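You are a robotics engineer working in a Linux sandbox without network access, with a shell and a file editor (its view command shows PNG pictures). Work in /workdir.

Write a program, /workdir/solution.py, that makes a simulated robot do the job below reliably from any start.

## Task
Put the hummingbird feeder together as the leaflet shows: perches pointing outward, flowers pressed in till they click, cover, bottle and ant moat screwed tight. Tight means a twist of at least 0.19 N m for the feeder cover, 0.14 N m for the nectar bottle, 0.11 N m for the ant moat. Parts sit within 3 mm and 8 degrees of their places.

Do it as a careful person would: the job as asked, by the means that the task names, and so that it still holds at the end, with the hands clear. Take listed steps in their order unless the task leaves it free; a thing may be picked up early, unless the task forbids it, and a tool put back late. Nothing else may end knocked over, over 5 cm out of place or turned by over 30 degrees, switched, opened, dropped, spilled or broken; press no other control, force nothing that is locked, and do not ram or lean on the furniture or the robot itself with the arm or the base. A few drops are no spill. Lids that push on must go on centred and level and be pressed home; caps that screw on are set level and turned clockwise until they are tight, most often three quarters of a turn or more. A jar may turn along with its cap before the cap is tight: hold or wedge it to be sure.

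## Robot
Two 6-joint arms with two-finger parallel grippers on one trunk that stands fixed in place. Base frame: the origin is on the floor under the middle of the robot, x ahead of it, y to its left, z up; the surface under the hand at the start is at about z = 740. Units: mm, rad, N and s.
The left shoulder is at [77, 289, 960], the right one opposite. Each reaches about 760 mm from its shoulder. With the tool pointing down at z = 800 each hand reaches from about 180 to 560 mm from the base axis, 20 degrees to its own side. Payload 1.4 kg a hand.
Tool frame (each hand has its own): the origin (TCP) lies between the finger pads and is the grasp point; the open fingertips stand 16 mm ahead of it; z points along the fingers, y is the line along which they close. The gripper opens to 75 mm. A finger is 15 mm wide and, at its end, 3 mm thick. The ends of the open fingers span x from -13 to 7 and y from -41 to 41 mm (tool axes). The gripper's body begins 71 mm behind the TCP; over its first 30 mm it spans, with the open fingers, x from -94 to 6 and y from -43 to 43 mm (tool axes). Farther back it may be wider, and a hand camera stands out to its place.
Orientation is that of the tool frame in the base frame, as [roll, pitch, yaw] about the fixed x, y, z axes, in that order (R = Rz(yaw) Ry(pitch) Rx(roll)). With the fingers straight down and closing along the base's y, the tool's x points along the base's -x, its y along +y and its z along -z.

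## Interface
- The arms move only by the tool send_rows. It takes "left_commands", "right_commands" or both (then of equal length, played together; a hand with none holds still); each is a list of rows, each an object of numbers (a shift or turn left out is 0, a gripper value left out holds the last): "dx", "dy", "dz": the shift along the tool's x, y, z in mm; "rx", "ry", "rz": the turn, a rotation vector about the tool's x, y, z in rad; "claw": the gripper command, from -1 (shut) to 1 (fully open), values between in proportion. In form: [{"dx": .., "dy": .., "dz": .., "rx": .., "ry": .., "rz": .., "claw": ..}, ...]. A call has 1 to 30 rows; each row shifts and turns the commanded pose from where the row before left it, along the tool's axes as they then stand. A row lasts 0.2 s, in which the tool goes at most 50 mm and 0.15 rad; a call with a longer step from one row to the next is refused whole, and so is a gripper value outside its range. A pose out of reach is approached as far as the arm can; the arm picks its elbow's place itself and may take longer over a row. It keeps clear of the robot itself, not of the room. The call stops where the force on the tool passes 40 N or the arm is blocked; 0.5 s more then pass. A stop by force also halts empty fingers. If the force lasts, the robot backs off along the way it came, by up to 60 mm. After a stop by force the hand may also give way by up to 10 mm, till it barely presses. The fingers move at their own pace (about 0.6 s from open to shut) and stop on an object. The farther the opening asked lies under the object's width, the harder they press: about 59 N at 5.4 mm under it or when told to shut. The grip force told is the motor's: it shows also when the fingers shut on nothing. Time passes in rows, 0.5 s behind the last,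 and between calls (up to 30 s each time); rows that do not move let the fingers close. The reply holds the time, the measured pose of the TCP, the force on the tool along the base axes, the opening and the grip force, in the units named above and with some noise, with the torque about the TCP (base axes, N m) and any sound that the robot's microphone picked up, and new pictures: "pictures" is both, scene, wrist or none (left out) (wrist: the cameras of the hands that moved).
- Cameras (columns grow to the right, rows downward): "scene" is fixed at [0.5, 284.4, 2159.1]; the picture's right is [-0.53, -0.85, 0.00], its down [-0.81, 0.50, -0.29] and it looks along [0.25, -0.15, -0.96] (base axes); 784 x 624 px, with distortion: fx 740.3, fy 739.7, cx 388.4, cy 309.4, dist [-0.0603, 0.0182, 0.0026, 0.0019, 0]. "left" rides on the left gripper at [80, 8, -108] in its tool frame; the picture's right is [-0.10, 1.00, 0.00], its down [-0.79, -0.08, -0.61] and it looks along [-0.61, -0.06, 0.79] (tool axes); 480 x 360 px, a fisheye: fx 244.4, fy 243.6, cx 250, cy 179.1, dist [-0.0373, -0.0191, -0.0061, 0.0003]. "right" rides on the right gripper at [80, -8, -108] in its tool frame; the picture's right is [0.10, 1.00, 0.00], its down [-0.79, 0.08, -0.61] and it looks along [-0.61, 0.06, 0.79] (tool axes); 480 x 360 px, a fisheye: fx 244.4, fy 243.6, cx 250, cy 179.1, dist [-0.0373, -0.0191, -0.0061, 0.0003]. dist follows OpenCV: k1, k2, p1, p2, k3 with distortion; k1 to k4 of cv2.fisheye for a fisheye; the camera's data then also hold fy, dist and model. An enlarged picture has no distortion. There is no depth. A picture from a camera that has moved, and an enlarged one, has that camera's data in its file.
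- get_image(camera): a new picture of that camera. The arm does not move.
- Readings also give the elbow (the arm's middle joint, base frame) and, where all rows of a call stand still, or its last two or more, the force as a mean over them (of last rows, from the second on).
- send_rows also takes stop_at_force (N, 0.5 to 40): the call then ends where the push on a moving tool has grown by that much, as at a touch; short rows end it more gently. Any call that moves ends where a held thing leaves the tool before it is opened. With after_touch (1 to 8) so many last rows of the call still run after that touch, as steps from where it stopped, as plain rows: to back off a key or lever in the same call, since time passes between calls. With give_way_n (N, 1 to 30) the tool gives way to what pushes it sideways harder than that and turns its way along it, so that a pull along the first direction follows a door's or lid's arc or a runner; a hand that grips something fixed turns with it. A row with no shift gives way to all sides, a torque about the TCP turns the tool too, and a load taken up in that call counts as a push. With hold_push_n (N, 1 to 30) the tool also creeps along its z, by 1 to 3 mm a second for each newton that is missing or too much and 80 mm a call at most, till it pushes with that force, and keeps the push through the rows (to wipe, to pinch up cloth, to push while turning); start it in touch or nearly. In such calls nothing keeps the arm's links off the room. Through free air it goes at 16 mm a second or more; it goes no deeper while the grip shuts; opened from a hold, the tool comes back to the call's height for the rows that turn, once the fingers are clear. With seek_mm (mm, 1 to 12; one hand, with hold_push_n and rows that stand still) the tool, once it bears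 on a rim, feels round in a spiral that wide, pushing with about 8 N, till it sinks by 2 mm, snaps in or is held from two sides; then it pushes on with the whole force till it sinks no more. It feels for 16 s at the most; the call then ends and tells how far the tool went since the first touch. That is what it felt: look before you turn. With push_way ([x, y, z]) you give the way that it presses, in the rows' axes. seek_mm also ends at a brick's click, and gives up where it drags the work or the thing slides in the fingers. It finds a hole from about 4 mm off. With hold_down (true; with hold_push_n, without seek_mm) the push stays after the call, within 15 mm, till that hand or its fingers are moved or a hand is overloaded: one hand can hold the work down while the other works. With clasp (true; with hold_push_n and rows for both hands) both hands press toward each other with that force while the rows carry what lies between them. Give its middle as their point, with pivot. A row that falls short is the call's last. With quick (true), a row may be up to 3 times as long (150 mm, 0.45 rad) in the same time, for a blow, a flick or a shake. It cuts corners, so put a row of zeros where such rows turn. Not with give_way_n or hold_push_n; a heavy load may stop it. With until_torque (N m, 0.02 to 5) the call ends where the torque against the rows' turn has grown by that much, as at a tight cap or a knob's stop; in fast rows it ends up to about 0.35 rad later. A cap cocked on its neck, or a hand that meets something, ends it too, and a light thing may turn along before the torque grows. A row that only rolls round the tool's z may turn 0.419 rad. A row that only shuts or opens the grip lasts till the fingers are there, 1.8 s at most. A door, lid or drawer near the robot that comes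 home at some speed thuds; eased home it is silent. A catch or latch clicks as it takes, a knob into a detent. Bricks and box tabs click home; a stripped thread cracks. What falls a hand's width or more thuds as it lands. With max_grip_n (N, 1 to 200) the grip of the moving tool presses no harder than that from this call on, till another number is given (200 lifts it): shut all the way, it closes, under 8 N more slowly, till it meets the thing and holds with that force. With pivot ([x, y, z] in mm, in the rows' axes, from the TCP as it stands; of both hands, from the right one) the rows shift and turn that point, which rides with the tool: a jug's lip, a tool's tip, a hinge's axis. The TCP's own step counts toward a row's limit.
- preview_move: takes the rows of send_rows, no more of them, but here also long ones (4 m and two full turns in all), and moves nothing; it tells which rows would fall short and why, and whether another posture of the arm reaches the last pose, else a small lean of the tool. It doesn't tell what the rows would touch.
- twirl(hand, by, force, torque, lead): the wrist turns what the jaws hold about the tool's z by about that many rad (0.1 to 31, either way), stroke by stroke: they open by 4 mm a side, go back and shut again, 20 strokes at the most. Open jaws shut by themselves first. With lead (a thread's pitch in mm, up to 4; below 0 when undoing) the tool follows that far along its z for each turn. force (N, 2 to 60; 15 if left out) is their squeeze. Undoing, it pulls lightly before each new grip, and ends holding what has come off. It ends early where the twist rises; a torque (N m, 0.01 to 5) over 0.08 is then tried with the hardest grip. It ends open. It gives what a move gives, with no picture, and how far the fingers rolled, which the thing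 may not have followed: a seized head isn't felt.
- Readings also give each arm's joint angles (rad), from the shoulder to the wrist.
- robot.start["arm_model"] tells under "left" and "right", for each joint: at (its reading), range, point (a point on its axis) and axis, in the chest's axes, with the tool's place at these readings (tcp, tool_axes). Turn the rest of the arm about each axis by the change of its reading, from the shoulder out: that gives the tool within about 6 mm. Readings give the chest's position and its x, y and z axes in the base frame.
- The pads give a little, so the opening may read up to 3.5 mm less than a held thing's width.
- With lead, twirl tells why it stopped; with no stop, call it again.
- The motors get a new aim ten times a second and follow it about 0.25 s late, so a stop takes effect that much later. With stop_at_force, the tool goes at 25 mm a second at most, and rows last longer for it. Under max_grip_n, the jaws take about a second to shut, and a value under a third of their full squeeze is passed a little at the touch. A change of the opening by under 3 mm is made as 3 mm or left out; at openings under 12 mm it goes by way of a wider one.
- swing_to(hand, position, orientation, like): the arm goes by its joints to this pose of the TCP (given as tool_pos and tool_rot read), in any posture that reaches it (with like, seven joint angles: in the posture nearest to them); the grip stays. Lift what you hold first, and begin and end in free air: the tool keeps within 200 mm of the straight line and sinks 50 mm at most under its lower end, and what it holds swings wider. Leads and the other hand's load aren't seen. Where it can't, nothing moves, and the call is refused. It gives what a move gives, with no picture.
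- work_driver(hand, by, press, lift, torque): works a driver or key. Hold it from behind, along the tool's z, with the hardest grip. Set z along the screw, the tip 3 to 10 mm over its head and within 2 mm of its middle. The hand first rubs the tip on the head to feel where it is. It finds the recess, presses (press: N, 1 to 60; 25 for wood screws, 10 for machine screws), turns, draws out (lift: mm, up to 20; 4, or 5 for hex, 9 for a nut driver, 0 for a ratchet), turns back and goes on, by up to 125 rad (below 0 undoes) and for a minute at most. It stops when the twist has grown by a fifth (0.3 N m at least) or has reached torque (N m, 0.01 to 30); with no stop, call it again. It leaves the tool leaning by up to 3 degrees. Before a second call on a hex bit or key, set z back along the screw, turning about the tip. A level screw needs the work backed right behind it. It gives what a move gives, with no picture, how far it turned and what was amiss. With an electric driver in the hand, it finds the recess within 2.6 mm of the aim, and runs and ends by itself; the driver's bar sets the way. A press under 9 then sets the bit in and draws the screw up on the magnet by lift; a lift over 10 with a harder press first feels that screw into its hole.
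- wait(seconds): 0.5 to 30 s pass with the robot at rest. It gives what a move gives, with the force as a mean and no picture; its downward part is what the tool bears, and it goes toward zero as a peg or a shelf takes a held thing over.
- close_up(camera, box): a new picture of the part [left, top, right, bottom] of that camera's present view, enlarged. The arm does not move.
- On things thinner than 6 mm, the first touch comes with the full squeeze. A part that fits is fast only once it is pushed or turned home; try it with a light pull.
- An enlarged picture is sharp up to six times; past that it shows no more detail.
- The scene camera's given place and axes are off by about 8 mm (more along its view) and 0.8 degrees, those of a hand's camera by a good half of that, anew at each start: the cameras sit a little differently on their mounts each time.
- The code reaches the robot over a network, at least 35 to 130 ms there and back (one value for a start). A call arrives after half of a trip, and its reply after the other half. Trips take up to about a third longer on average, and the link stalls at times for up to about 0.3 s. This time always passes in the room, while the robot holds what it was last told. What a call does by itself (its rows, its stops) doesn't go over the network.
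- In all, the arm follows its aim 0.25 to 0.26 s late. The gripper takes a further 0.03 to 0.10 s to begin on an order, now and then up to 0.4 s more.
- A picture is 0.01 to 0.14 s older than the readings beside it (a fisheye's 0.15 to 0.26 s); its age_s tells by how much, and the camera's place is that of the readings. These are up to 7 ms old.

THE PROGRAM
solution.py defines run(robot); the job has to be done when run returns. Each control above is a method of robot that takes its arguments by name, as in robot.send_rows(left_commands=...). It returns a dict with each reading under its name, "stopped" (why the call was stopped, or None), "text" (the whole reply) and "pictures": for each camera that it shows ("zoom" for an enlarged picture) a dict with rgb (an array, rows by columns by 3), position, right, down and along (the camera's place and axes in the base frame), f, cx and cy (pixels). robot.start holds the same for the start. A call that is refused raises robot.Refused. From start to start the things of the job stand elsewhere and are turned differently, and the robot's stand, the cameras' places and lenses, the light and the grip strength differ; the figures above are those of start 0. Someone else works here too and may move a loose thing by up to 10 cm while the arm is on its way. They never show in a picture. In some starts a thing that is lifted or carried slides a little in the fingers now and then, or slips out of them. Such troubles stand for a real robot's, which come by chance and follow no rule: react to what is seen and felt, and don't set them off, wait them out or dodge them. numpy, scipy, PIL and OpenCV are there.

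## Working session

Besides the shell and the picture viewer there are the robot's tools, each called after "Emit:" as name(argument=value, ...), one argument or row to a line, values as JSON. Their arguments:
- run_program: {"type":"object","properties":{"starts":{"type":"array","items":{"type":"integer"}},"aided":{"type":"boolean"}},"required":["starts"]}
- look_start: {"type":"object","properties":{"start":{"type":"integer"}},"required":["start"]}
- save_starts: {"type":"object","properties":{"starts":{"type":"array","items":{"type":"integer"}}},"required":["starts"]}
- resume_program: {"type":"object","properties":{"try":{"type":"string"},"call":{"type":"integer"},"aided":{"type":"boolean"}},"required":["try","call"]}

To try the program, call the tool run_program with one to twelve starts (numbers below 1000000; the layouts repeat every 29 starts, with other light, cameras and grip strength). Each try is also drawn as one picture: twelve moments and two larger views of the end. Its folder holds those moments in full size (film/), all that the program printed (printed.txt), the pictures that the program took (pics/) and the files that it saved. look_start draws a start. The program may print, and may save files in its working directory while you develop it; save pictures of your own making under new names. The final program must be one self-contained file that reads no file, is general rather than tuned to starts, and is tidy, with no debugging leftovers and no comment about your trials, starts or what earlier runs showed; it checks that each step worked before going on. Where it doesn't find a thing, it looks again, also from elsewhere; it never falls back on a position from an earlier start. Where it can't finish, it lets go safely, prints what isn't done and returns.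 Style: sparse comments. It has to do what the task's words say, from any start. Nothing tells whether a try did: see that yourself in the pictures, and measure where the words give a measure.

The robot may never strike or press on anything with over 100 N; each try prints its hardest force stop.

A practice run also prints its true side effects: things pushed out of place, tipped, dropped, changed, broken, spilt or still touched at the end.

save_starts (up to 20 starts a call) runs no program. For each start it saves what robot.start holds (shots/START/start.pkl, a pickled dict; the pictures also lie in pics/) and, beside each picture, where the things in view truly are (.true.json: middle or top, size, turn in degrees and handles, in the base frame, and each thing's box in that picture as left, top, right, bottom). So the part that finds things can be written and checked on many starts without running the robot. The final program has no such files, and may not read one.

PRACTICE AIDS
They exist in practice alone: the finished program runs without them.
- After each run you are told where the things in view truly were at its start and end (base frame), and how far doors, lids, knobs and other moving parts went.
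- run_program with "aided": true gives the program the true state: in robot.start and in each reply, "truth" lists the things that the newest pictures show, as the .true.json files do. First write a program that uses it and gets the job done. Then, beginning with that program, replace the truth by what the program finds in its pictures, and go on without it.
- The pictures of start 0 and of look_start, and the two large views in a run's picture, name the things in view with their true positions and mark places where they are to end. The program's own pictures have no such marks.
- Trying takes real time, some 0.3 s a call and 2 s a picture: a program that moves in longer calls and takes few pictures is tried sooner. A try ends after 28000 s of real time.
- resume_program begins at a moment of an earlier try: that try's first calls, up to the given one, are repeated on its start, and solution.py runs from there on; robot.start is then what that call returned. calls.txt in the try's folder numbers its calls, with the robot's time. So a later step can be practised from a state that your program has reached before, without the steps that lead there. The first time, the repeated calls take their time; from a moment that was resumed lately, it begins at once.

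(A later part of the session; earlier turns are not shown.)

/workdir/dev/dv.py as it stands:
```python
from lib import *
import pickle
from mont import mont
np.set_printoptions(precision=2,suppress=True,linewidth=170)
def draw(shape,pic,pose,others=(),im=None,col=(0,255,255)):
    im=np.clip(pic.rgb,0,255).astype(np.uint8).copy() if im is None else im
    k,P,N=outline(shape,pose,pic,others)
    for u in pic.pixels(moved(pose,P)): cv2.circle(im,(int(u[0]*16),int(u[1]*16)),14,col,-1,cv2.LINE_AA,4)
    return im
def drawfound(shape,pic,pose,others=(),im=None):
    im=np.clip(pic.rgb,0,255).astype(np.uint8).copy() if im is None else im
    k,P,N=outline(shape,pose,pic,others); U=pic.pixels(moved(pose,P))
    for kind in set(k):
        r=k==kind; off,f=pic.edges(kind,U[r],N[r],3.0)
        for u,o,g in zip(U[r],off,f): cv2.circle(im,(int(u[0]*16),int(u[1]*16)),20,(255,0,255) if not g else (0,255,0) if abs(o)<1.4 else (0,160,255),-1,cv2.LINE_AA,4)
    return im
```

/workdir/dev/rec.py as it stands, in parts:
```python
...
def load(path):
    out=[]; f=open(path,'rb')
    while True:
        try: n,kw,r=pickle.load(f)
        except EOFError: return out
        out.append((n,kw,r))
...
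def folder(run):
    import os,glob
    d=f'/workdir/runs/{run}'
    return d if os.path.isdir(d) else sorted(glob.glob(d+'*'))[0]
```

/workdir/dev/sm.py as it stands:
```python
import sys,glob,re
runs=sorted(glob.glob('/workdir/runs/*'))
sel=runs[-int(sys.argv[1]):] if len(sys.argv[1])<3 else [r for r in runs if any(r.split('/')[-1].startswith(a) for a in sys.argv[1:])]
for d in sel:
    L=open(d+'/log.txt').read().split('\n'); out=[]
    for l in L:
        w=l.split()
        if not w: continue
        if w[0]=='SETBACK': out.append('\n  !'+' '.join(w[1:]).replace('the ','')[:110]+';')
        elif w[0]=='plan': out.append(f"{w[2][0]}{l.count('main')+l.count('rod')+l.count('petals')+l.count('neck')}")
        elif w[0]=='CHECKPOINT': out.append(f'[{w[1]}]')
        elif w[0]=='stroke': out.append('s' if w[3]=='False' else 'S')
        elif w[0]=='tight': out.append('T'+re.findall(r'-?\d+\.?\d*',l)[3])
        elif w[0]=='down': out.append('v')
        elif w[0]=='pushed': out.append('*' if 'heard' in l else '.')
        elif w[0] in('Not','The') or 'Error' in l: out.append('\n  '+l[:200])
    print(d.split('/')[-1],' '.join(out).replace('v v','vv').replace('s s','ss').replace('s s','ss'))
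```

```bash
cd /workdir/dev; python sm.py 046 | cut -c1-330
```

```text
046_start10 [50] c1 c1 b1 b1 c1 c1 vv s S s T20.39 [141] p2 p2 p1 p1 vv . [193] p1 p1 vv . [224] p1 p1 vv vv . [300] p1 p1 vv . [328] s p1 p1 vv . [367] f1 f1 vv * [401] f1 
  !409 left hand met something; f1 f1 vv * [447] f1 f1 vv * [478] f1 f1 vv * [508] f1 f1 vv * [544] b1 b1 vv ssss S s T11.22 [673] m1 m1 vv sssssss S s T163.27 [821] 
  The feeder is put together.
046_start11 [51] p1 p1 b1 b1 c1 c1 vv s S s T20.58 [149] f1 f1 p1 p1 vv . [202] p1 p1 
  !212 left arm wasstopped: stopped in row 11 (left hand): held thing left tool; commanded pose is now measured ; p1 p1 vv . [245] p2 p2 p1 p1 vv . [287] p1 p1 vv . [313] s p2 p2 p1 p2 p1 p1 vv . [393] f1 f1 vv * [423] f1 f1 vv * [451] f1 f1 vv * [478] f1 f1 vv * [509] f1 f1 vv * [536] b1 
  !539 bottle is not where it was; b1 b1 vv 
  !597 left arm wasstopped: stopped in row 2 (left hand): force on tool passed its limit at 46 N (readings are f; ssss S s T11.42 [670] m1 m1 vv ssssss S s T162.33 [811] 
  The feeder is put together.
046_start12 [49] b1 b1 c1 c1 vv s S s T20.39 [131] p2 p2 p1 p1 vv . [172] p1 p1 vv v . [223] p1 p1 vv . [254] p2 p2 p1 p1 vv . [305] p2 p2 p1 p1 vv . [349] f1 f1 vv * [382] f1 f1 vv * [419] f1 f1 vv * [455] f1 
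  !462 left hand met something; f1 f1 vv * [493] f1 f1 vv * [522] b2 b2 b1 b1 vv ssss S s T11.39 [656] m2 m2 m1 
  !679 right hand met something; m1 m1 vv ssssss S s T162.69 [821] 
  The feeder is put together.
046_start13 [47] m1 
  !49 moat is not where it was; m1 m1 m1 b1 b1 c1 c1 vv s S s T20.44 [158] p1 p1 vv . [184] p2 p2 p1 p1 vv . [235] p1 p1 vv vv . [300] p1 p1 vv . [333] p1 p1 p1 p1 vv . [384] f1 f1 vv * [417] f1 f1 vv * [451] f1 f1 vv v * [496] f1 f1 vv * [530] f1 f1 vv * [560] b2 b2 
  !579 bottle is not where it was; b1 b1 vv ssss S s T11.66 [714] m1 m1 v 
  !768 left arm wasstopped: out of reach; m1 vv v ssssssss S s T163.43 [959] 
  The feeder is put together.
046_start14 [48] f1 f1 f1 f1 b1 b1 c1 c1 vv s S s T20.44 [166] p1 p1 vv . [199] p1 p1 vv . [234] p2 p2 p1 p1 vv . [284] p2 p2 p1 p1 vv . [333] s p1 p1 vv . [376] f1 f1 vv * [411] f1 f1 vv * [445] f1 
  !451 flower is not where it was; f1 f1 vv * [491] f1 f1 vv 
  !571 flower could not be lined up; f1 vv 
  !623 flower could not be lined up; f1 
  !629 flower could not be lined up; f2 
  !635 left hand met something; f2 
  !639 left hand met something; f2 
  !643 left hand met something; f2 
  !647 left hand met something; f2 
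  !651 left hand met something; f1 
  !655 left hand met something; f1 
  !659 left hand met something; f1 
  !663 left hand met something; 
  Not finished: the left hand met something. Not fitted: flower, flower, bottle, moat
046_start15 [85] m1 m1 f1 f1 b1 b1 c1 c1 vv s S s T20.54 [201] p1 p1 vv . [227] p1 p1 vv . [261] s p1 p1 vv . [301] p2 p2 p1 p1 vv . [353] p2 
  !362 hand did not get to perch; p2 p2 p1 p1 vv . [413] f1 f1 vv * [442] f1 f1 vv * [478] f1 f1 vv * [506] f1 f1 vv * [548] f2 f2 f1 f1 vv * [612] b1 b1 vv ssss S s T10.67 [714] m1 m1 m1 vv sssssss S s T163.13 [878] 
  The feeder is put together.
046_start16 [55] b1 b1 c1 c1 vv s S s T20.53 [135] p1 p1 p1 p1 vv . [185] p1 p1 p1 p1 vv . [233] p2 p2 p1 p1 vv . [281] s p1 p1 vv . [328] p2 p2 p1 p1 vv . [381] f1 f1 vv * [417] f1 f1 vv * [444] f2 f1 f1 
  !456 left hand met something; f1 f1 vv * [489] f1 f2 f2 f1 f1 vv * [545] f1 f1 f1 f1 vv * [600] b2 b1 b2 b2 
  !621 bottle is not where it was; b1 b1 vv vv vv vv v 
  !798 bottle did not go in; b1 vv vv v ssss S s T11.35 [956] m2 m2 m1 m1 vv ssssssss S s T162.94 [1137] 
  The feeder is put together.
046_start17 [53] c1 c1 b1 b1 c1 c1 vv s S s T20.47 [150] p1 p1 vv . [176] p2 
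  !179 perch is not where it was; p2 p2 p1 p1 vv . [239] p1 p1 vv . [268] s p1 p1 
  !305 feeder is not where it was; p1 vv vv v . [413] p2 p2 p1 p1 vv . [458] f1 f1 vv * [497] f2 f2 f1 f1 vv * [551] f1 f1 vv * [589] f2 
  !600 grip on flower failed; s f1 
  !619 flower is not where it was; 
  !623 no way was found to take flower to its place; 
  !624 no way was found to take flower to its place; 
  !625 no way was found to take flower to its place; 
  !626 no way was found to take flower to its place; 
  !627 no way was found to take flower to its place; 
  !628 no way was found to take flower to its place; 
  Not finished: no way was found to take the flower to its place. Not fitted: flower, flower, bottle, moat
046_start18 [99] f1 f1 b1 b1 c1 c1 vv vv s S s T20.65 [232] p1 p1 vv . [256] p1 p1 vv v . [295] p2 p2 p1 p1 
  !338 feeder does not show; p1 
  !354 feeder does not show; p1 
  !368 feeder does not show; p1 
  !384 feeder does not show; p1 
  !402 feeder does not show; p1 
  !414 feeder does not show; p1 
  !424 feeder does not show; p1 
  !440 feeder does not show; p1 
  Not finished: the feeder does not show. Not fitted: perch, perch, perch, flower, flower, flower, flower, flower, bottle, moat
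046_start7 [54] c1 c1 b1 b1 c1 c1 vv s S s T20.74 [156] p1 p1 vv . [187] p1 p1 vv . [219] p1 p1 vv . [249] p1 p1 vv . [281] p1 p2 p1 p1 vv . [327] f1 f1 vv * [355] f1 f1 vv * [388] f1 
  !395 left hand met something; f1 f1 vv * [424] f3 f1 f1 vv * [463] f1 f1 vv * [490] b1 b1 vv ssss S s T11.15 [620] m1 m1 
  !638 feeder is not where it was; m1 
  !750 moat is not where it was; 
  Not finished: a bottle was not found. Not fitted: bottle, moat
046_start8 [51] p1 p1 b1 b1 c1 c1 vv s S s T20.63 [155] p1 p1 vv . [191] p1 p1 p1 p1 vv vv v . [288] p2 p2 p1 p1 vv . [332] p1 p1 vv . [363] p1 p1 vv . [390] f1 f1 vv * [416] f1 f2 f2 f2 f1 f1 vv * [480] f1 f1 vv * [507] f1 f1 vv * [539] f1 f1 vv * [566] b1 b1 vv ssss S s T11.62 [696] m1 m1 vv ssssss S s T162.38 [834] 
  The feeder is put together.
046_start9 [109] p1 p1 b1 b1 c1 c1 vv s S s T20.74 [212] p1 p1 vv . [240] p1 p1 vv . [272] p1 p1 vv vv . [351] p2 p2 p1 p1 vv . [397] s p1 p1 p1 p1 vv . [456] f1 f1 vv * [493] f1 f1 vv * [524] f1 f1 vv * [556] f2 f2 f1 f1 f1 vv * [613] f1 f1 vv * [646] b1 b1 vv ssss S s T11.5 [773] m1 m1 vv sssssss S s T163.18 [920] 
  The feeder is put together.
```

```bash
cd /workdir/dev; export OMP_NUM_THREADS=1; ./seg 046_start11 575 600 170; python calls.py 046_start11 592 598 | cut -c1-330
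```

```text
 look 575 right basin True [ 2.56 0. 0.94 25.57] [349.2 -24.7 753.3] 0.0
 look 576 left basin True [11.83 0. 0.78 22.09] [349.2 -24.7 753.3] 0.0
 look 577 left bottle True [ 7.62 0. 0.86 37.2 ] [347.7 -18.3 880.8] 0.4
 over 577 [ 1.94 -0.9 0.06 -0.14 -0.37 -0.01]
 look 579 right basin True [ 2.84 0. 0.94 22.96] [349.2 -24.7 753.3] 0.0
 look 580 left basin True [ 9.46 0. 0.79 24.3 ] [349.2 -24.7 753.3] 0.0
 look 581 left bottle True [ 6.4 0. 0.85 35.09] [347.5 -19.4 882.3] 0.5
 over 581 [ 1.02 0.65 1.51 0.39 -0.28 -0.13]
 look 583 right basin True [ 4.66 0. 0.93 24.79] [349.2 -24.7 753.3] 0.0
 look 584 left basin True [12.92 0. 0.78 22.94] [349.2 -24.7 753.3] 0.0
 look 585 left bottle True [15.05 0. 0.84 35.02] [348.1 -19.4 880.5] 0.1
 over 585 [ 0.24 -0.59 -0.35 -0.09 -0.01 0.17]
 down 586 24.6 26.6 [-1.5, -0.7, 1.1] 
 down 587 20.5 24.9 [-0.4, -1.8, 4.6] 
 look 596 left basin True [156.19 10. 0.89 193.14] [333.8 -19.9 753. ] 0.1
SETBACK 597 the left arm was stopped: stopped in row 2 (left hand): the force on the tool passed its limit at 46 N (the readings are from after the stop); the commanded p
 look 600 left basin True [ 7.93 0. 0.89 182.4 ] [341.2 -24.6 753.4] 0.0
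592 send_ r 7 [ -2.1   3.3 -46.3  -0.4  -0.4   0.3]  > [361.9 -35.7 914. ] F [ 3.4  1.9 -2.3] M [ 0.06 -0.02 -0.03] w 75.0 0.0  
593 send_ r 20 [-171.  -323.6 -265.    12.9  -49.6  -32.6]  > [ 278.8 -481.4  994. ] F [ 4.  -2.2  1.3] M [ 0.01 -0.12 -0.03] w 75.0 0.1  
594 send_ l 27 [ 307.7 -325.5   40.5   -1.6    5.5  -33.6]  > [361.1 -17.2 953.2] F [ 4.3  1.8 21.6] M [ 0.35  0.61 -0.18] w 74.4 0.0  
595 send_ l 5 [-0.7 12.6 13.8 -2.  -2.8  1.4]  > [357.9 -17.1 947.7] F [11.8  2.6 36.7] M [ 0.25  1.02 -0.26] w 73.8 0.2  
596 close_up left
597 send_ l 9 [-1.2 24.5 28.  -3.  -1.3  0.8]  > [361.3 -19.5 956.6] F [-0.1  4.3 14. ] M [ 0.23  0.39 -0.1 ] w 74.4 0.0 stopped in row 2 (left hand): the force on the tool passed its limit at 46 N (the readings are from after the stop); the commanded pose is now the measured one stops so far: 1, the hardest at 46 N | stopped in
598 send_ l 6 [ -1.8   0.9 -39.9  -0.   -0.    0. ]  > [356.3 -15.8 987.8] F [-6.   5.  -3.1] M [-0.03 -0.02  0.01] w 74.7 0.1  stops so far: 1, the hardest at 46 N
```

```bash
cd /workdir/dev; export OMP_NUM_THREADS=1; python calls.py 046_start11 586 593 | cut -c1-250; python calls.py 046_start11 p 330 583 585 596 600
```

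```text
586 send_ r 8 [-6.1 -1.1  6.8  0.   0.   0. ]  > [342.9 -10.7 891.9] F [-1.5 -0.7  1.1] M [0.07 0.05 0.04] w 54.9 26.9  
587 send_ r 6 [-3.6 -0.7  4.   0.   0.   0. ]  > [343.2 -10.6 887.5] F [-0.4 -1.8  4.6] M [-0.24 -0.04  0.08] w 54.9 26.6  
588 send_ l 29 [ 253.3  152.1 -242.2  -53.    15.  -133.7]  > [262.8 468.5 982.1] F [2.9 1.3 1.4] M [ 0.03 -0.08 -0.06] w 29.4 0.0  
589 send_ r 6 [0. 0. 0. 0. 0. 0.] {'hold_push_n': 8, 'push_way': [-0.663067495720064, -0.11574627254241626, 0.739556824396922]} > [341.6  -8.5 886.8] F [ 0.7 -2.6  7.8] M [-0.2  -0.02  0.03] w 54.9 26.6  
590 send_ r 6 [0. 0. 0. 0. 0. 0.] {'hold_push_n': 1, 'push_way': [-0.6866281133059786, -0.11493116236324749, 0.7178667438568979]} > [341.6  -8.5 887.7] F [ 2.2 -1.6  2.1] M [ 0.06  0.04 -0.06] w 54.9 26.1  
591 send_ r 1 [0. 0. 0. 0. 0. 0.] {'max_grip_n': 200} > [342.7  -9.8 884.3] F [-5.2 -2.1  1.9] M [ 0.04  0.07 -0.06] w 75.0 0.1  
592 send_ r 7 [ -2.1   3.3 -46.3  -0.4  -0.4   0.3]  > [361.9 -35.7 914. ] F [ 3.4  1.9 -2.3] M [ 0.06 -0.02 -0.03] w 75.0 0.0  
593 send_ r 20 [-171.  -323.6 -265.    12.9  -49.6  -32.6]  > [ 278.8 -481.4  994. ] F [ 4.  -2.2  1.3] M [ 0.01 -0.12 -0.03] w 75.0 0.1  
```

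View /workdir/pics/m.png

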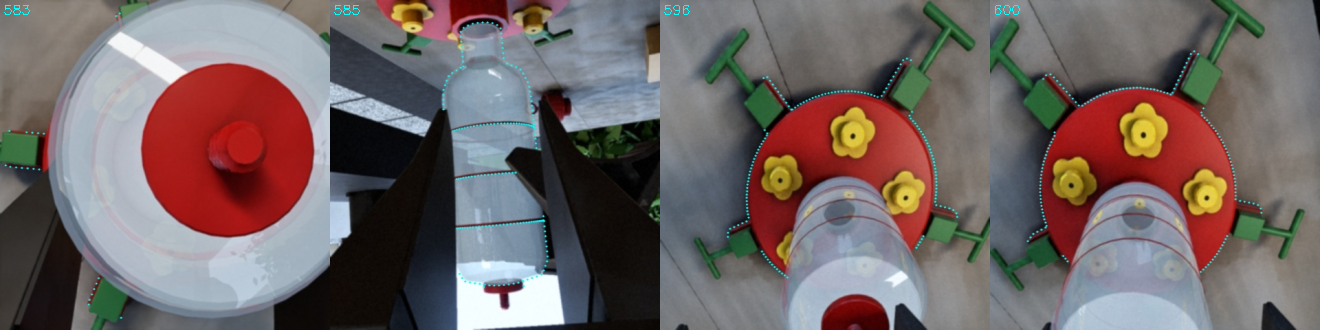

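```bash
cd /workdir/dev; export OMP_NUM_THREADS=1; ./seg 046_start13 720 790 130 | grep -v "look" ; python calls.py 046_start13 764 770 | cut -c1-420; echo; ./seg 046_start12 657 690 170; python calls.py 046_start12 675 680 | cut -c1-250
```

```text
 aimed 721 [ 0. -0.06 -0.23 0.03 -0.15 -0.16]
 gripped 722 moat 44.1 44.2 0.0 [1.4, 0.4, 2.1]
 plan 724 moat [('left', 'main', 39, 49, ([370., -61., 968.]))]
 over 733 [ 0.48 -0.47 15. 1.2 -1.73 -2.21]
 over 737 [-0.16 -1.3 0.83 -0.89 -0.4 -1.19]
 over 741 [-0.57 -0.88 0.86 -0.51 -0.26 -0.79]
 over 745 [-0.23 -0.27 -1.32 -0.07 -0.07 -0.82]
 over 749 [-0.14 0.2 0.51 0.17 -0.05 -0.51]
 down 750 172.4 170.8 [-0.6, -1.0, 2.9] 
 over 755 [-1.8 0.85 3.28 0.02 1.26 -0.61]
 over 759 [ 0. -1.28 0.66 -0.06 -0.93 -0.14]
 over 763 [-1.28 -0.97 2.84 0.02 -0.9 -0.48]
 over 767 [-0.64 -2.68 2.73 -0.13 -0.76 0.01]
SETBACK 768 the left arm was stopped: out of reach
 plan 770 moat [('left', 'main', 50, 49, ([378., -56., 968.]))]
 over 784 [-0.98 -0.2 21.42 1.47 -1.95 1.43]
 over 788 [ 1.38 -0.11 -2.37 0.86 -1.25 0.8 ]
764 send_ l 8 [-3.   0.3  0.2  0.1  0.8 -0.5]  > [376.2 -41.8 984.1] F [-0.7  5.1  0.4] M [ 0.03  0.09 -0.04] w 44.1 27.0  
765 close_up left
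766 close_up right
767 close_up right
768 send_ l 8 [-3.1  1.9  0.2 -0.3  0.6 -0.3]  > [379.1 -41.7 988.3] F [-0.8  2.  -2.5] M [-0.1   0.04  0.04] w 44.1 27.2  left hand out of reach, approached as far as the arm can: row 3 (row 3: the arm would meet the other arm; short by 4.0 mm and 0.0 rad)
769 send_ l 5 [ 23.2  -0.1 -18.9   0.   -0.   -0. ]  > [379.2 -41.7 988.4] F [-1.1  2.3 -2.7] M [-0.08  0.03  0.07] w 44.1 27.2  left hand out of reach, approached as far as the arm can: row 1 (row 1: the arm would meet the other arm; short by 15.0 mm and 0.0 rad)
770 send_ r 6 [  0.4  -1.1 -40.4   0.3   0.1   0.2]  > [ 302.7 -253.2 1104.1] F [-2.8  2.6 -4.2] M [-0.09 -0.02 -0.06] w 74.9 0.1  

 look 659 right moat True [14.89 0. 0.91 43.18] [ 593.3 -107.4 762.6] 90.9
 look 661 right moat True [ 8.87 0. 0.9 40.13] [ 593.4 -107.6 762.5] 90.7
 aimed 662 [ 0.57 0.05 0.1 -0.07 0.06 0.18]
 gripped 663 moat 44.1 44.2 0.1 [6.0, 1.1, 4.8]
 look 665 right moat True [ 0.33 0. 0.76 15.79] [ 593.4 -106.4 781.1] 91.4
 plan 665 moat [('right', 'main', 27, 22, ([ 427., -274., 772.])), ('right', 'main', 30, 60, ([363., -54., 965.]))]
 look 667 right moat True [ 1.01 0. 0.84 22.11] [ 427.4 -263.6 787.4] 90.6
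 look 673 right moat True [ 2.68 0. 0.89 39.37] [ 423.8 -261.7 762.5] 91.6
 plan 673 moat [('right', 'main', 32, 60, ([360., -53., 967.]))]
 look 675 right moat True [10.75 2. 0.78 45.6 ] [ 422.3 -263.1 762.3] 93.0
 look 677 right moat True [10.99 0. 0.79 37.52] [ 422.3 -262.9 762.3] 92.6
SETBACK 679 the right hand met something
 plan 680 moat [('right', 'main', 34, 60, ([370., -60., 968.]))]
 look 683 right moat True [ 1.13 2. 0.85 43.88] [ 421.2 -263. 763.3] 89.5
 look 685 right moat True [ 4.4 0. 0.79 34.69] [ 421.1 -263.6 762.7] 89.4
 aimed 686 [-1.08 -0.35 -1.02 0.12 -0.12 0.36]
 gripped 687 moat 44.1 44.2 0.0 [-1.3, 0.0, 0.2]
 look 689 right moat True [ 0.86 0. 0.82 28.44] [ 422.7 -264.1 783.2] 90.0
 plan 689 moat [('right', 'main', 31, 61, ([370., -60., 968.]))]
675 close_up right
676 send_ r 10 [ 0.8 10.  30.1 11.1  1.3  7.6]  > [ 410.7 -249.1  789.3] F [-1.   0.2  1.2] M [ 0.08  0.05 -0.02] w 64.0 0.1  
677 close_up right
678 send_ r 8 [ 1.9 -0.9 20.3  0.2 -0.3 -0.6]  > [ 414.8 -260.1  776.7] F [ 2.6  3.6 14. ] M [ 1.74  0.88 -0.29] w 63.6 0.2  
679 send_ r 8 [-0.5  0.5  3.1  0.2  0.4  0.7]  > [ 414.7 -262.4  776.7] F [-1.3  4.4 19. ] M [ 1.92  0.91 -0.21] w 63.6 0.1  
680 send_ r 6 [ -2.2  -0.8 -40.4   0.   -0.2  -0.2]  > [ 411.  -241.   800.6] F [ 4.6  2.8 -3.2] M [ 0.03 -0.01  0.03] w 64.0 0.1  
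```

```bash
cd /workdir/dev; export OMP_NUM_THREADS=1; ./seg 046_start15 354 372 170; python calls.py 046_start15 356 363 | cut -c1-250; echo; ./seg 046_start17 269 320 150;  python calls.py 046_start17 283 305 | grep -v close_up | cut -c1-200
```

```text
 look 356 left perch True [ 7.84 0. 0.95 41.62] [653.1 242.6 746.1] 26.7
 look 358 left perch True [ 1.98 0. 0.9 35.3 ] [653.2 242.7 746. ] 26.7
SETBACK 362 the hand did not get to the perch
 plan 363 perch [('left', 'main', 33, 33, ([347., 83., 766.])), ('right', 'main', 17, 10, ([ 474., -152., 775.]))]
 look 365 left perch True [23.37 0. 0.9 35.94] [653.3 242.5 746.1] 26.8
 look 367 left perch True [24.37 0. 0.95 40.19] [653.2 242.5 746.1] 26.8
 aimed 369 [-0.2 0.37 -0.42 0.09 -0.03 -0.32]
 gripped 370 perch 15.0 15.6 0.0 [7.3, -2.9, 0.4]
 look 372 left perch True [ 0.51 0. 0.87 20.03] [654.9 240.6 768.2] 25.4
 plan 372 perch [('left', 'main', 33, 32, ([347., 83., 765.])), ('right', 'main', 17, 10, ([ 474., -152., 775.]))]
356 close_up left
357 send_ l 8 [-3.5 -1.5 28.4  1.4 -0.7 -1.1]  > [634.9 228.8 787.2] F [ 1.6 -0.5  0.5] M [0.05 0.03 0.03] w 30.9 0.1  
358 close_up left
359 send_ l 8 [ 3.3  0.4 21.5  0.6  0.9  1. ]  > [642.  235.7 767.4] F [-0.4  0.4  1.4] M [0.01 0.01 0.04] w 30.9 0.1  
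360 send_ l 8 [ 0.3 -0.7 -0.2 -0.   0.1 -0. ]  > [641.2 235.5 766. ] F [-10.3   3.    1.2] M [ 0.   -0.01  0.02] w 30.9 0.1  
361 send_ l 9 [-0.3 -0.8 -0.5  0.1 -0.1  0.1]  > [645.  234.3 768.5] F [ 0.8 -1.2  1.9] M [-0.01  0.    0.07] w 30.9 0.2  
362 send_ l 9 [ 2.3  1.7 -0.2 -0.1  0.1  0.1]  > [638.3 234.3 761.8] F [ 7.9 -2.3 -1.7] M [0.02 0.05 0.08] w 30.9 0.0  
363 send_ l 6 [  0.9  -1.9 -40.4   0.1   0.1   0.1]  > [624.7 220.  794. ] F [10.4 -2.2 -1.5] M [-0.03 -0.01 -0.06] w 30.9 0.1  

 look 272 right basin True [ 1.25 0. 0.98 171.78] [ 413.4 -130.9 753.2] 0.0
 look 274 right basin True [ 0.68 0. 0.96 158.45] [ 413.3 -130.9 753.2] 0.0
 gripped 276 cover 36.9 36.8 0 [-1.8, -2.5, 1.9]
 refind 281 [ 0.93 215.49 -1.45]
 stroke 281 67.5 False Mz 0.16 height 20.6 [ 410.12 -129.5 ] 
 plan 281 perch [('left', 'main', 38, 10, ([ 331., -146., 775.]))]
 look 284 left perch True [ 4.3 0. 0.93 71.17] [665.4 376.3 745.7] 27.4
 look 286 left perch True [ 3.95 0. 0.93 73.5 ] [665.6 376.3 745.5] 27.1
 aimed 287 [ 0.59 0.19 1.07 -0.06 0.24 0.11]
 gripped 288 perch 14.8 15.6 0.1 [-9.3, -2.2, 1.4]
 look 290 left perch True [ 0.23 0. 0.86 48.47] [663.1 376.9 762.8] 26.0
 plan 290 perch [('left', 'main', 37, 11, ([ 331., -146., 777.]))]
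 look 294 left perch True [ 3.02 0. 0.87 50.21] [ 320.2 -144.2 780. ] 1.7
 look 295 left basin True [ 6.84 0. 1. 13.04] [ 409.9 -135.3 753.2] 0.0
 over 295 [ 0.24 -5.15 6.6 -1.75 -0.65 -0.29]
 look 297 left basin True 0 [ 409.8 -135.4 753.2] 0.0
 over 297 [-0.26 3.57 4.48 0.92 -0.22 1.12]
 look 299 left basin True [ 2.79 0. 0.99 14.95] [ 410. -135.4 753.2] 0.0
 over 299 [ 0.09 -1.85 -1.8 -0.41 0.21 0.13]
 look 301 left basin True [ 2.52 0. 0.99 13.32] [ 410. -135.5 753.2] 0.0
 over 301 [ 0.39 -0.77 -1.68 0.23 0.17 -0.27]
 look 303 left basin True 0 [ 406.5 -134.9 753.2] 0.0
 over 303 [-9.39 7.26 11.25 1.3 1.87 -0.14]
 look 305 left basin False [ 0.86 56.01 -21.14] [ 406.5 -134.9 753.2] 0.0
SETBACK 305 the feeder is not where it was
 discover scene basin [ 411. -133. 757.] [ 0.76 149.03 9.26] True
 plan 311 perch [('left', 'main', 9, 11, ([ 331., -146., 778.]))]
 look 314 left perch True [ 3.57 0. 0.9 56.4 ] [ 322.2 -149.7 789. ] 1.1
 look 315 left basin True 0 [ 409.9 -134.6 753.3] 0.0
 over 315 [ 0.06 1.55 17.31 1.26 0.36 -1.09]
 look 317 left basin True [ 1.06 0. 1. 17.09] [ 409.9 -134.7 753.3] 0.0
 over 317 [ 0.9 -4.8 -4.49 -1.16 -0.5 1.69]
 look 319 left basin True [ 1.31 0. 1. 11.16] [ 409.9 -134.7 753.3] 0.0
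 over 319 [ 0.8 0.97 -0.94 0.05 -0.09 -0.01]
283 send_ l 20 [-196.1 -272.2  251.6    6.5  -29.3   14.8]  > [628.2 371.1 805.8] F [-8.4 -0.5  1.5] M [-0.03  0.06 -0.07] w 30.9 0.1  
285 send_ l 9 [-3.   0.5 31.2 -0.2 -0.  -0.5]  > [651.6 382.3 783.6] F [-9.7 -1.5  0.9] M [ 0.09 -0.03 -0.04] w 30.9 0.0  
287 send_ l 8 [ 4.4 -3.3 20.3  1.   1.4  0.1]  > [660.7 382.3 765.9] F [-9.3 -0.9  1.6] M [ 0.07 -0.05 -0.02] w 30.9 0.1  
288 send_ l 1 [0. 0. 0. 0. 0. 0.] {'max_grip_n': 200} > [660.8 382.1 765.9] F [-9.3 -2.2  1.4] M [ 0.08 -0.09  0.  ] w 14.8 57.7  
289 send_ l 5 [-14.9   0.4 -20.1   0.   -0.   -0. ]  > [658.1 383.1 783.4] F [-1.4 -0.6 -2.7] M [ 0.07 -0.06  0.04] w 14.8 57.8  
291 send_ l 30 [ 247.5 -371.6 -147.    10.5   18.1   -0.2]  > [474.3 -55.8 845.4] F [ 1.8 -1.1 -0.4] M [-0.01 -0.08 -0.01] w 14.8 58.1  
292 send_ l 17 [157.7 -55.5  -5.5  -8.9   7.5   2.8]  > [ 335.3 -147.2  819.6] F [0.8 0.6 2.3] M [-0.04  0.02 -0.08] w 14.8 58.0  
293 send_ l 4 [ 5.   4.9  6.7 -1.  -0.1  0.1]  > [ 329.2 -140.   806.6] F [ 5.3 -6.9 -1.7] M [ 0.02  0.07 -0.05] w 14.8 57.8  
296 send_ l 8 [ 1.3 -4.7  6.5  1.7 -0.6 -0.6]  > [ 330.7 -147.7  803.4] F [ 3.2 -3.7 -0.4] M [-0.01  0.07  0.05] w 14.8 58.1  
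298 send_ l 8 [ 1.   3.   3.9 -0.6 -0.2  1.1]  > [ 329.4 -143.3  797.7] F [ 4.4 -7.5 -0.1] M [0.01 0.05 0.05] w 14.8 58.4  
300 send_ l 8 [-0.5 -1.3 -1.5  0.4  0.2  0. ]  > [ 329.3 -144.3  798.1] F [ 6.3 -8.7 -1.3] M [-0.03  0.05  0.08] w 14.8 58.5  
302 send_ l 8 [-0.4 -0.3 -0.8 -0.1  0.1 -0.1]  > [ 336.6 -149.1  809.7] F [ 3.5 -4.7 11.6] M [ 0.05 -0.08  0.05] w 14.8 57.4  
304 send_ l 8 [ 9.7  6.2  8.  -1.2  1.6  0.1]  > [ 327.9 -144.8  795.8] F [-0.6  2.  -0.4] M [-0.02 -0.05  0.07] w 14.8 57.9  
```

```bash
cd /workdir/dev; export OMP_NUM_THREADS=1; python - <<'E'
from calls import *
L=load(folder('046_start17')+'/rec.pkl')
for n in (300,302):
    for q in L[n][1]['left_commands']: print(n,np.round([q.get(k,0)*(57.3 if k[0]=='r' else 1) for k in ROW_KEYS],1))
    print(L[n][2]['left_joint angles'], L[n][2]['time_s'])
E
python calls.py 046_start17 p 330 301 303 305 315
```

```text
300 [-6.   0.8 -5.6 -0.1  1.4 -2.8]
300 [ 0. -0.  0.  0.  0.  0.]
300 [ 1.6 -0.6  1.2  0.2 -0.4  0.8]
300 [ 1.6 -0.6  1.2  0.1 -0.4  0.8]
300 [ 1.4 -0.5  1.   0.1 -0.3  0.7]
300 [ 0.8 -0.3  0.6  0.1 -0.2  0.4]
300 [0. 0. 0. 0. 0. 0.]
300 [0. 0. 0. 0. 0. 0.]
[1.005, 1.237, 0.0, 0.583, 1.267, 1.751, 1.216] 569.5
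302 [-5.9  1.8 -4.8 -0.6  1.3 -2.9]
302 [ 0. -0.  0.  0. -0. -0.]
302 [ 1.7 -0.6  1.2  0.2 -0.4  0.8]
302 [ 1.7 -0.6  1.2  0.2 -0.4  0.8]
302 [ 1.4 -0.5  1.   0.1 -0.3  0.7]
302 [ 0.8 -0.3  0.6  0.1 -0.2  0.4]
302 [0. 0. 0. 0. 0. 0.]
302 [0. 0. 0. 0. 0. 0.]
[1.004, 1.25, 0.0, 0.513, 1.295, 1.766, 1.216] 572.1
```

View /workdir/pics/m.png

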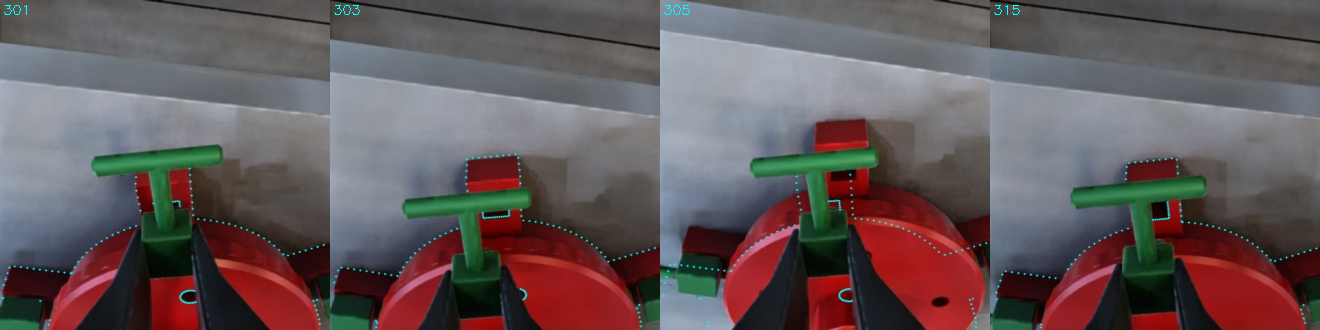

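```bash
cd /workdir/dev; cat t25.py; cat ck.py; cat cur.py; cat exp.py | head -60; ls /workdir/runs/046_start7/*.pkl /workdir/runs/046_start16/*.pkl | tr '\n' ' '
```

```text
from exp import *
import lib,sys,time
def tele(self,arm,goal,opening=None):
    path=self.route(arm,goal,arm.opening if opening is None else opening)
    arm.reading=arm.to_reading(goal); arm.joints.note(joint_angles(inverse(arm.shoulder)@arm.reading)[0])
    if opening: arm.opening=opening
def look(self,arm,thing,*a):
    cam=arm.camera; pose=inverse(cam.pose())@thing.pose()
    k=outline(thing.shape,pose,cam.lens,self.around(cam,thing))[0]; k0=outline(thing.shape,pose,cam.lens,[])[0]
    d=cam.pose()[:3,3]-thing.pose()[:3,3]
    print('    ',arm.side,thing.shape.name,len(k),'/',len(k0),'dist %.0f az %.0f el %.0f'%(norm(d),np.degrees(np.arctan2(d[1],d[0])),np.degrees(np.arcsin(unit(d)[2])))); return True
lib.Room.travel=tele; lib.Room.look=look
for run,n,name in [a.split(':') for a in sys.argv[1:]]:
    job=ck.restore(None,folder('043_start'+run)+f'/ck_{n}.pkl'); room=job.room
    thing=next(t for t in room.things if t.shape.name==name and not t.fitted)
    arm,grip,take,tool,_=job.planner.plan(thing,job.seats(thing))[-1]
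    sp=min([s for s,_ in job.seats(thing)],key=lambda s:gap(s,tool)[0])
    job.park(*room.arms); touch,rest,_=HEIGHTS[thing.shape]
    tele(room,arm,shift(z=touch-rest+18)@tool,grip.width); thing.hang(arm.hand,shift(z=touch-rest+18)@sp,np.eye(6)); arm.load=thing; arm.hold=grip
    seat=inverse(job.parent(thing).pose())@sp@shift(z=-rest)
    print(run,name,arm.side,sp[:3,3].round()); t=time.time(); print('  ',len(job.watch(arm,seat)),round(time.time()-t,1),'s')
import pickle
def save(job,name=None):
    import lib
    class P(pickle.Pickler):
        def persistent_id(s,o):
            if o is job.robot: return 'robot'
            if o is job.planner.grips: return 'grips'
            if isinstance(o,lib.Shape): return o.name.upper()
    n=job.robot.n
    P(open(f'ck_{n}.pkl','wb')).dump(job); print('CHECKPOINT',n,name)
def restore(robot,path):
    import lib
    class U(pickle.Unpickler):
        def persistent_load(s,k): return robot if k=='robot' else None if k=='planner' else lib.all_grips() if k=='grips' else getattr(lib,k)
    job=U(open(path,'rb')).load()
    if job.planner is None:
        job.planner=lib.Planner(job.room)
        for t in job.room.things: t.failures=0
        for arm in job.room.arms: arm.sounds=''
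    job.room.__dict__.setdefault('hints',[])
    if robot is not None: robot.n=int(path.split('_')[-1][:-4]); open('offset','w').write(str(robot.n))
    return job
from exp import *
import lib
def main(robot): lib.run(robot)
from dv import *
from rec import *
import time, ck, contextlib, traceback, importlib
def show(room):
    for t in room.things: print(t.shape.name,t.known,t.middle().round(1),tilt(t.pose()).round(1),'foot',round(t.corners()[:,2].min(),1))
    for arm in room.arms: print(arm.joints.errors, untwist(arm.flange.local), untwist(inverse(arm.shoulder)@arm.base.local))
def run(robot):
    robot=Rec(robot); t0=time.process_time(); msg=''
    import cur
    with open('log.txt','w',buffering=1) as f, contextlib.redirect_stdout(f):
        try: msg=cur.main(robot)
        except Capped: msg='CAPPED'; print('Not finished: capped')
        except Exception: msg=traceback.format_exc()[-900:]; print(msg)
    print('cpu',round(time.process_time()-t0),'calls',robot.n,msg)
def extra(r):
    return ' | '.join(l for l in r['text'].split('\n') if not l.startswith(('time_s','left_','right_','chest','left joints','right joints')))
def say(job,arm,tag=''):
    r=arm.reply; s=arm.side
    print(tag,job.robot.n,'t',r['time_s'],'tcp',arm.pose()[:3,3].round(2),'roll',round(arm.joints.read[5]),'F',r[s+'_wrist_force'],'M',r[s+'_moment'],'w',arm.opening,r['stopped'] or '',extra(r))
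def yaw(p): return round(np.degrees(np.arctan2(p[1,0],p[0,0])),1)
def start(robot,run,n):
    import glob
    job=ck.restore(robot,folder(run)+f'/ck_{n}.pkl'); job.__class__=Builder; return job,job.room
def spin(arm,axis,angle,step=7.5,rest=0,**o):
    n=int(np.ceil(abs(angle)/step)); t=arm.pose()
    return arm.follow([axis@turn(Z,-a)@inverse(axis)@t for a in np.linspace(0,angle,n+1)[1:]],rest=rest,**o)
def tq(arm):
    r=arm.reply; s=arm.side
    return 'roll %d Mz %.2f F %s z %.1f %s%s'%(arm.joints.read[5],r[s+'_moment'][2],r[s+'_wrist_force'],arm.pose()[2,3],r['stopped'] or '',extra(r))
def see(job,arm,things=None):
    room=job.room; basin,cover=room.basin,room.cover
    basin.hang(None,basin.pose(),variance(3,3,.2,.05,.05,10)); cover.hang(None,cover.pose(),variance(3,3,2,1,1,20))
    for t in (cover,basin):
        pic=room.zoom(arm.camera,t.corners(),10); best=None
        for a in range(-36,36,9):
            m=Match(t.shape,pic,inverse(arm.camera.pose())@t.pose()@turn(Z,a),variance(3,3,2,1,1,6),room.around(arm.camera,t),14)
            if best is None or m.merit>best.merit: best=m
        t.local=t.local@turn(Z,untwist(inverse(t.pose())@arm.camera.pose()@best.pose)[5]); room.accept(arm.camera,t,best)
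    print('  see',job.robot.n,'basin',basin.pose()[:3,3].round(1),round(yaw(basin.pose())%72,1),'rel',untwist(inverse(basin.pose())@cover.pose()).round(1)[:5],round((yaw(cover.pose())-yaw(basin.pose()))%72,1))
_track=Room.track; _adopt=Room.adopt; _snap=Room.snap; _look=Room.look
def snap(self,*a,**k):
    p=_snap(self,*a,**k); Room.pic=p; return p
def look(self,arm,thing,*a,**k):
    r=_look(self,arm,thing,*a,**k); p=Room.pic; im=None
    try:
        for t in [thing]+([self.cover] if thing is self.basin and self.cover.fitted else []):
            im=draw(t.shape,p,inverse(p.camera.pose())@t.pose(),self.around(p.camera,t),im)
        cv2.imwrite(f'ov_{self.robot.n}.jpg',im[...,::-1])
    except Exception as e: print('overlay',e)
    return r
Room.snap=snap; Room.look=look
/workdir/runs/046_start16/ck_1137.pkl /workdir/runs/046_start16/ck_135.pkl /workdir/runs/046_start16/ck_185.pkl /workdir/runs/046_start16/ck_233.pkl /workdir/runs/046_start16/ck_281.pkl /workdir/runs/046_start16/ck_328.pkl /workdir/runs/046_start16/ck_381.pkl /workdir/runs/046_start16/ck_417.pkl /workdir/runs/046_start16/ck_444.pkl /workdir/runs/046_start16/ck_489.pkl /workdir/runs/046_start16/ck_545.pkl /workdir/runs/046_start16/ck_55.pkl /workdir/runs/046_start16/ck_600.pkl /workdir/runs/046_start16/ck_956.pkl /workdir/runs/046_start16/rec.pkl /workdir/runs/046_start7/ck_156.pkl /workdir/runs/046_start7/ck_187.pkl /workdir/runs/046_start7/ck_219.pkl /workdir/runs/046_start7/ck_249.pkl /workdir/runs/046_start7/ck_281.pkl /workdir/runs/046_start7/ck_327.pkl /workdir/runs/046_start7/ck_355.pkl /workdir/runs/046_start7/ck_388.pkl /workdir/runs/046_start7/ck_424.pkl /workdir/runs/046_start7/ck_463.pkl /workdir/runs/046_start7/ck_490.pkl /workdir/runs/046_start7/ck_54.pkl /workdir/runs/046_start7/ck_620.pkl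 /workdir/runs/046_start7/rec.pkl 
```

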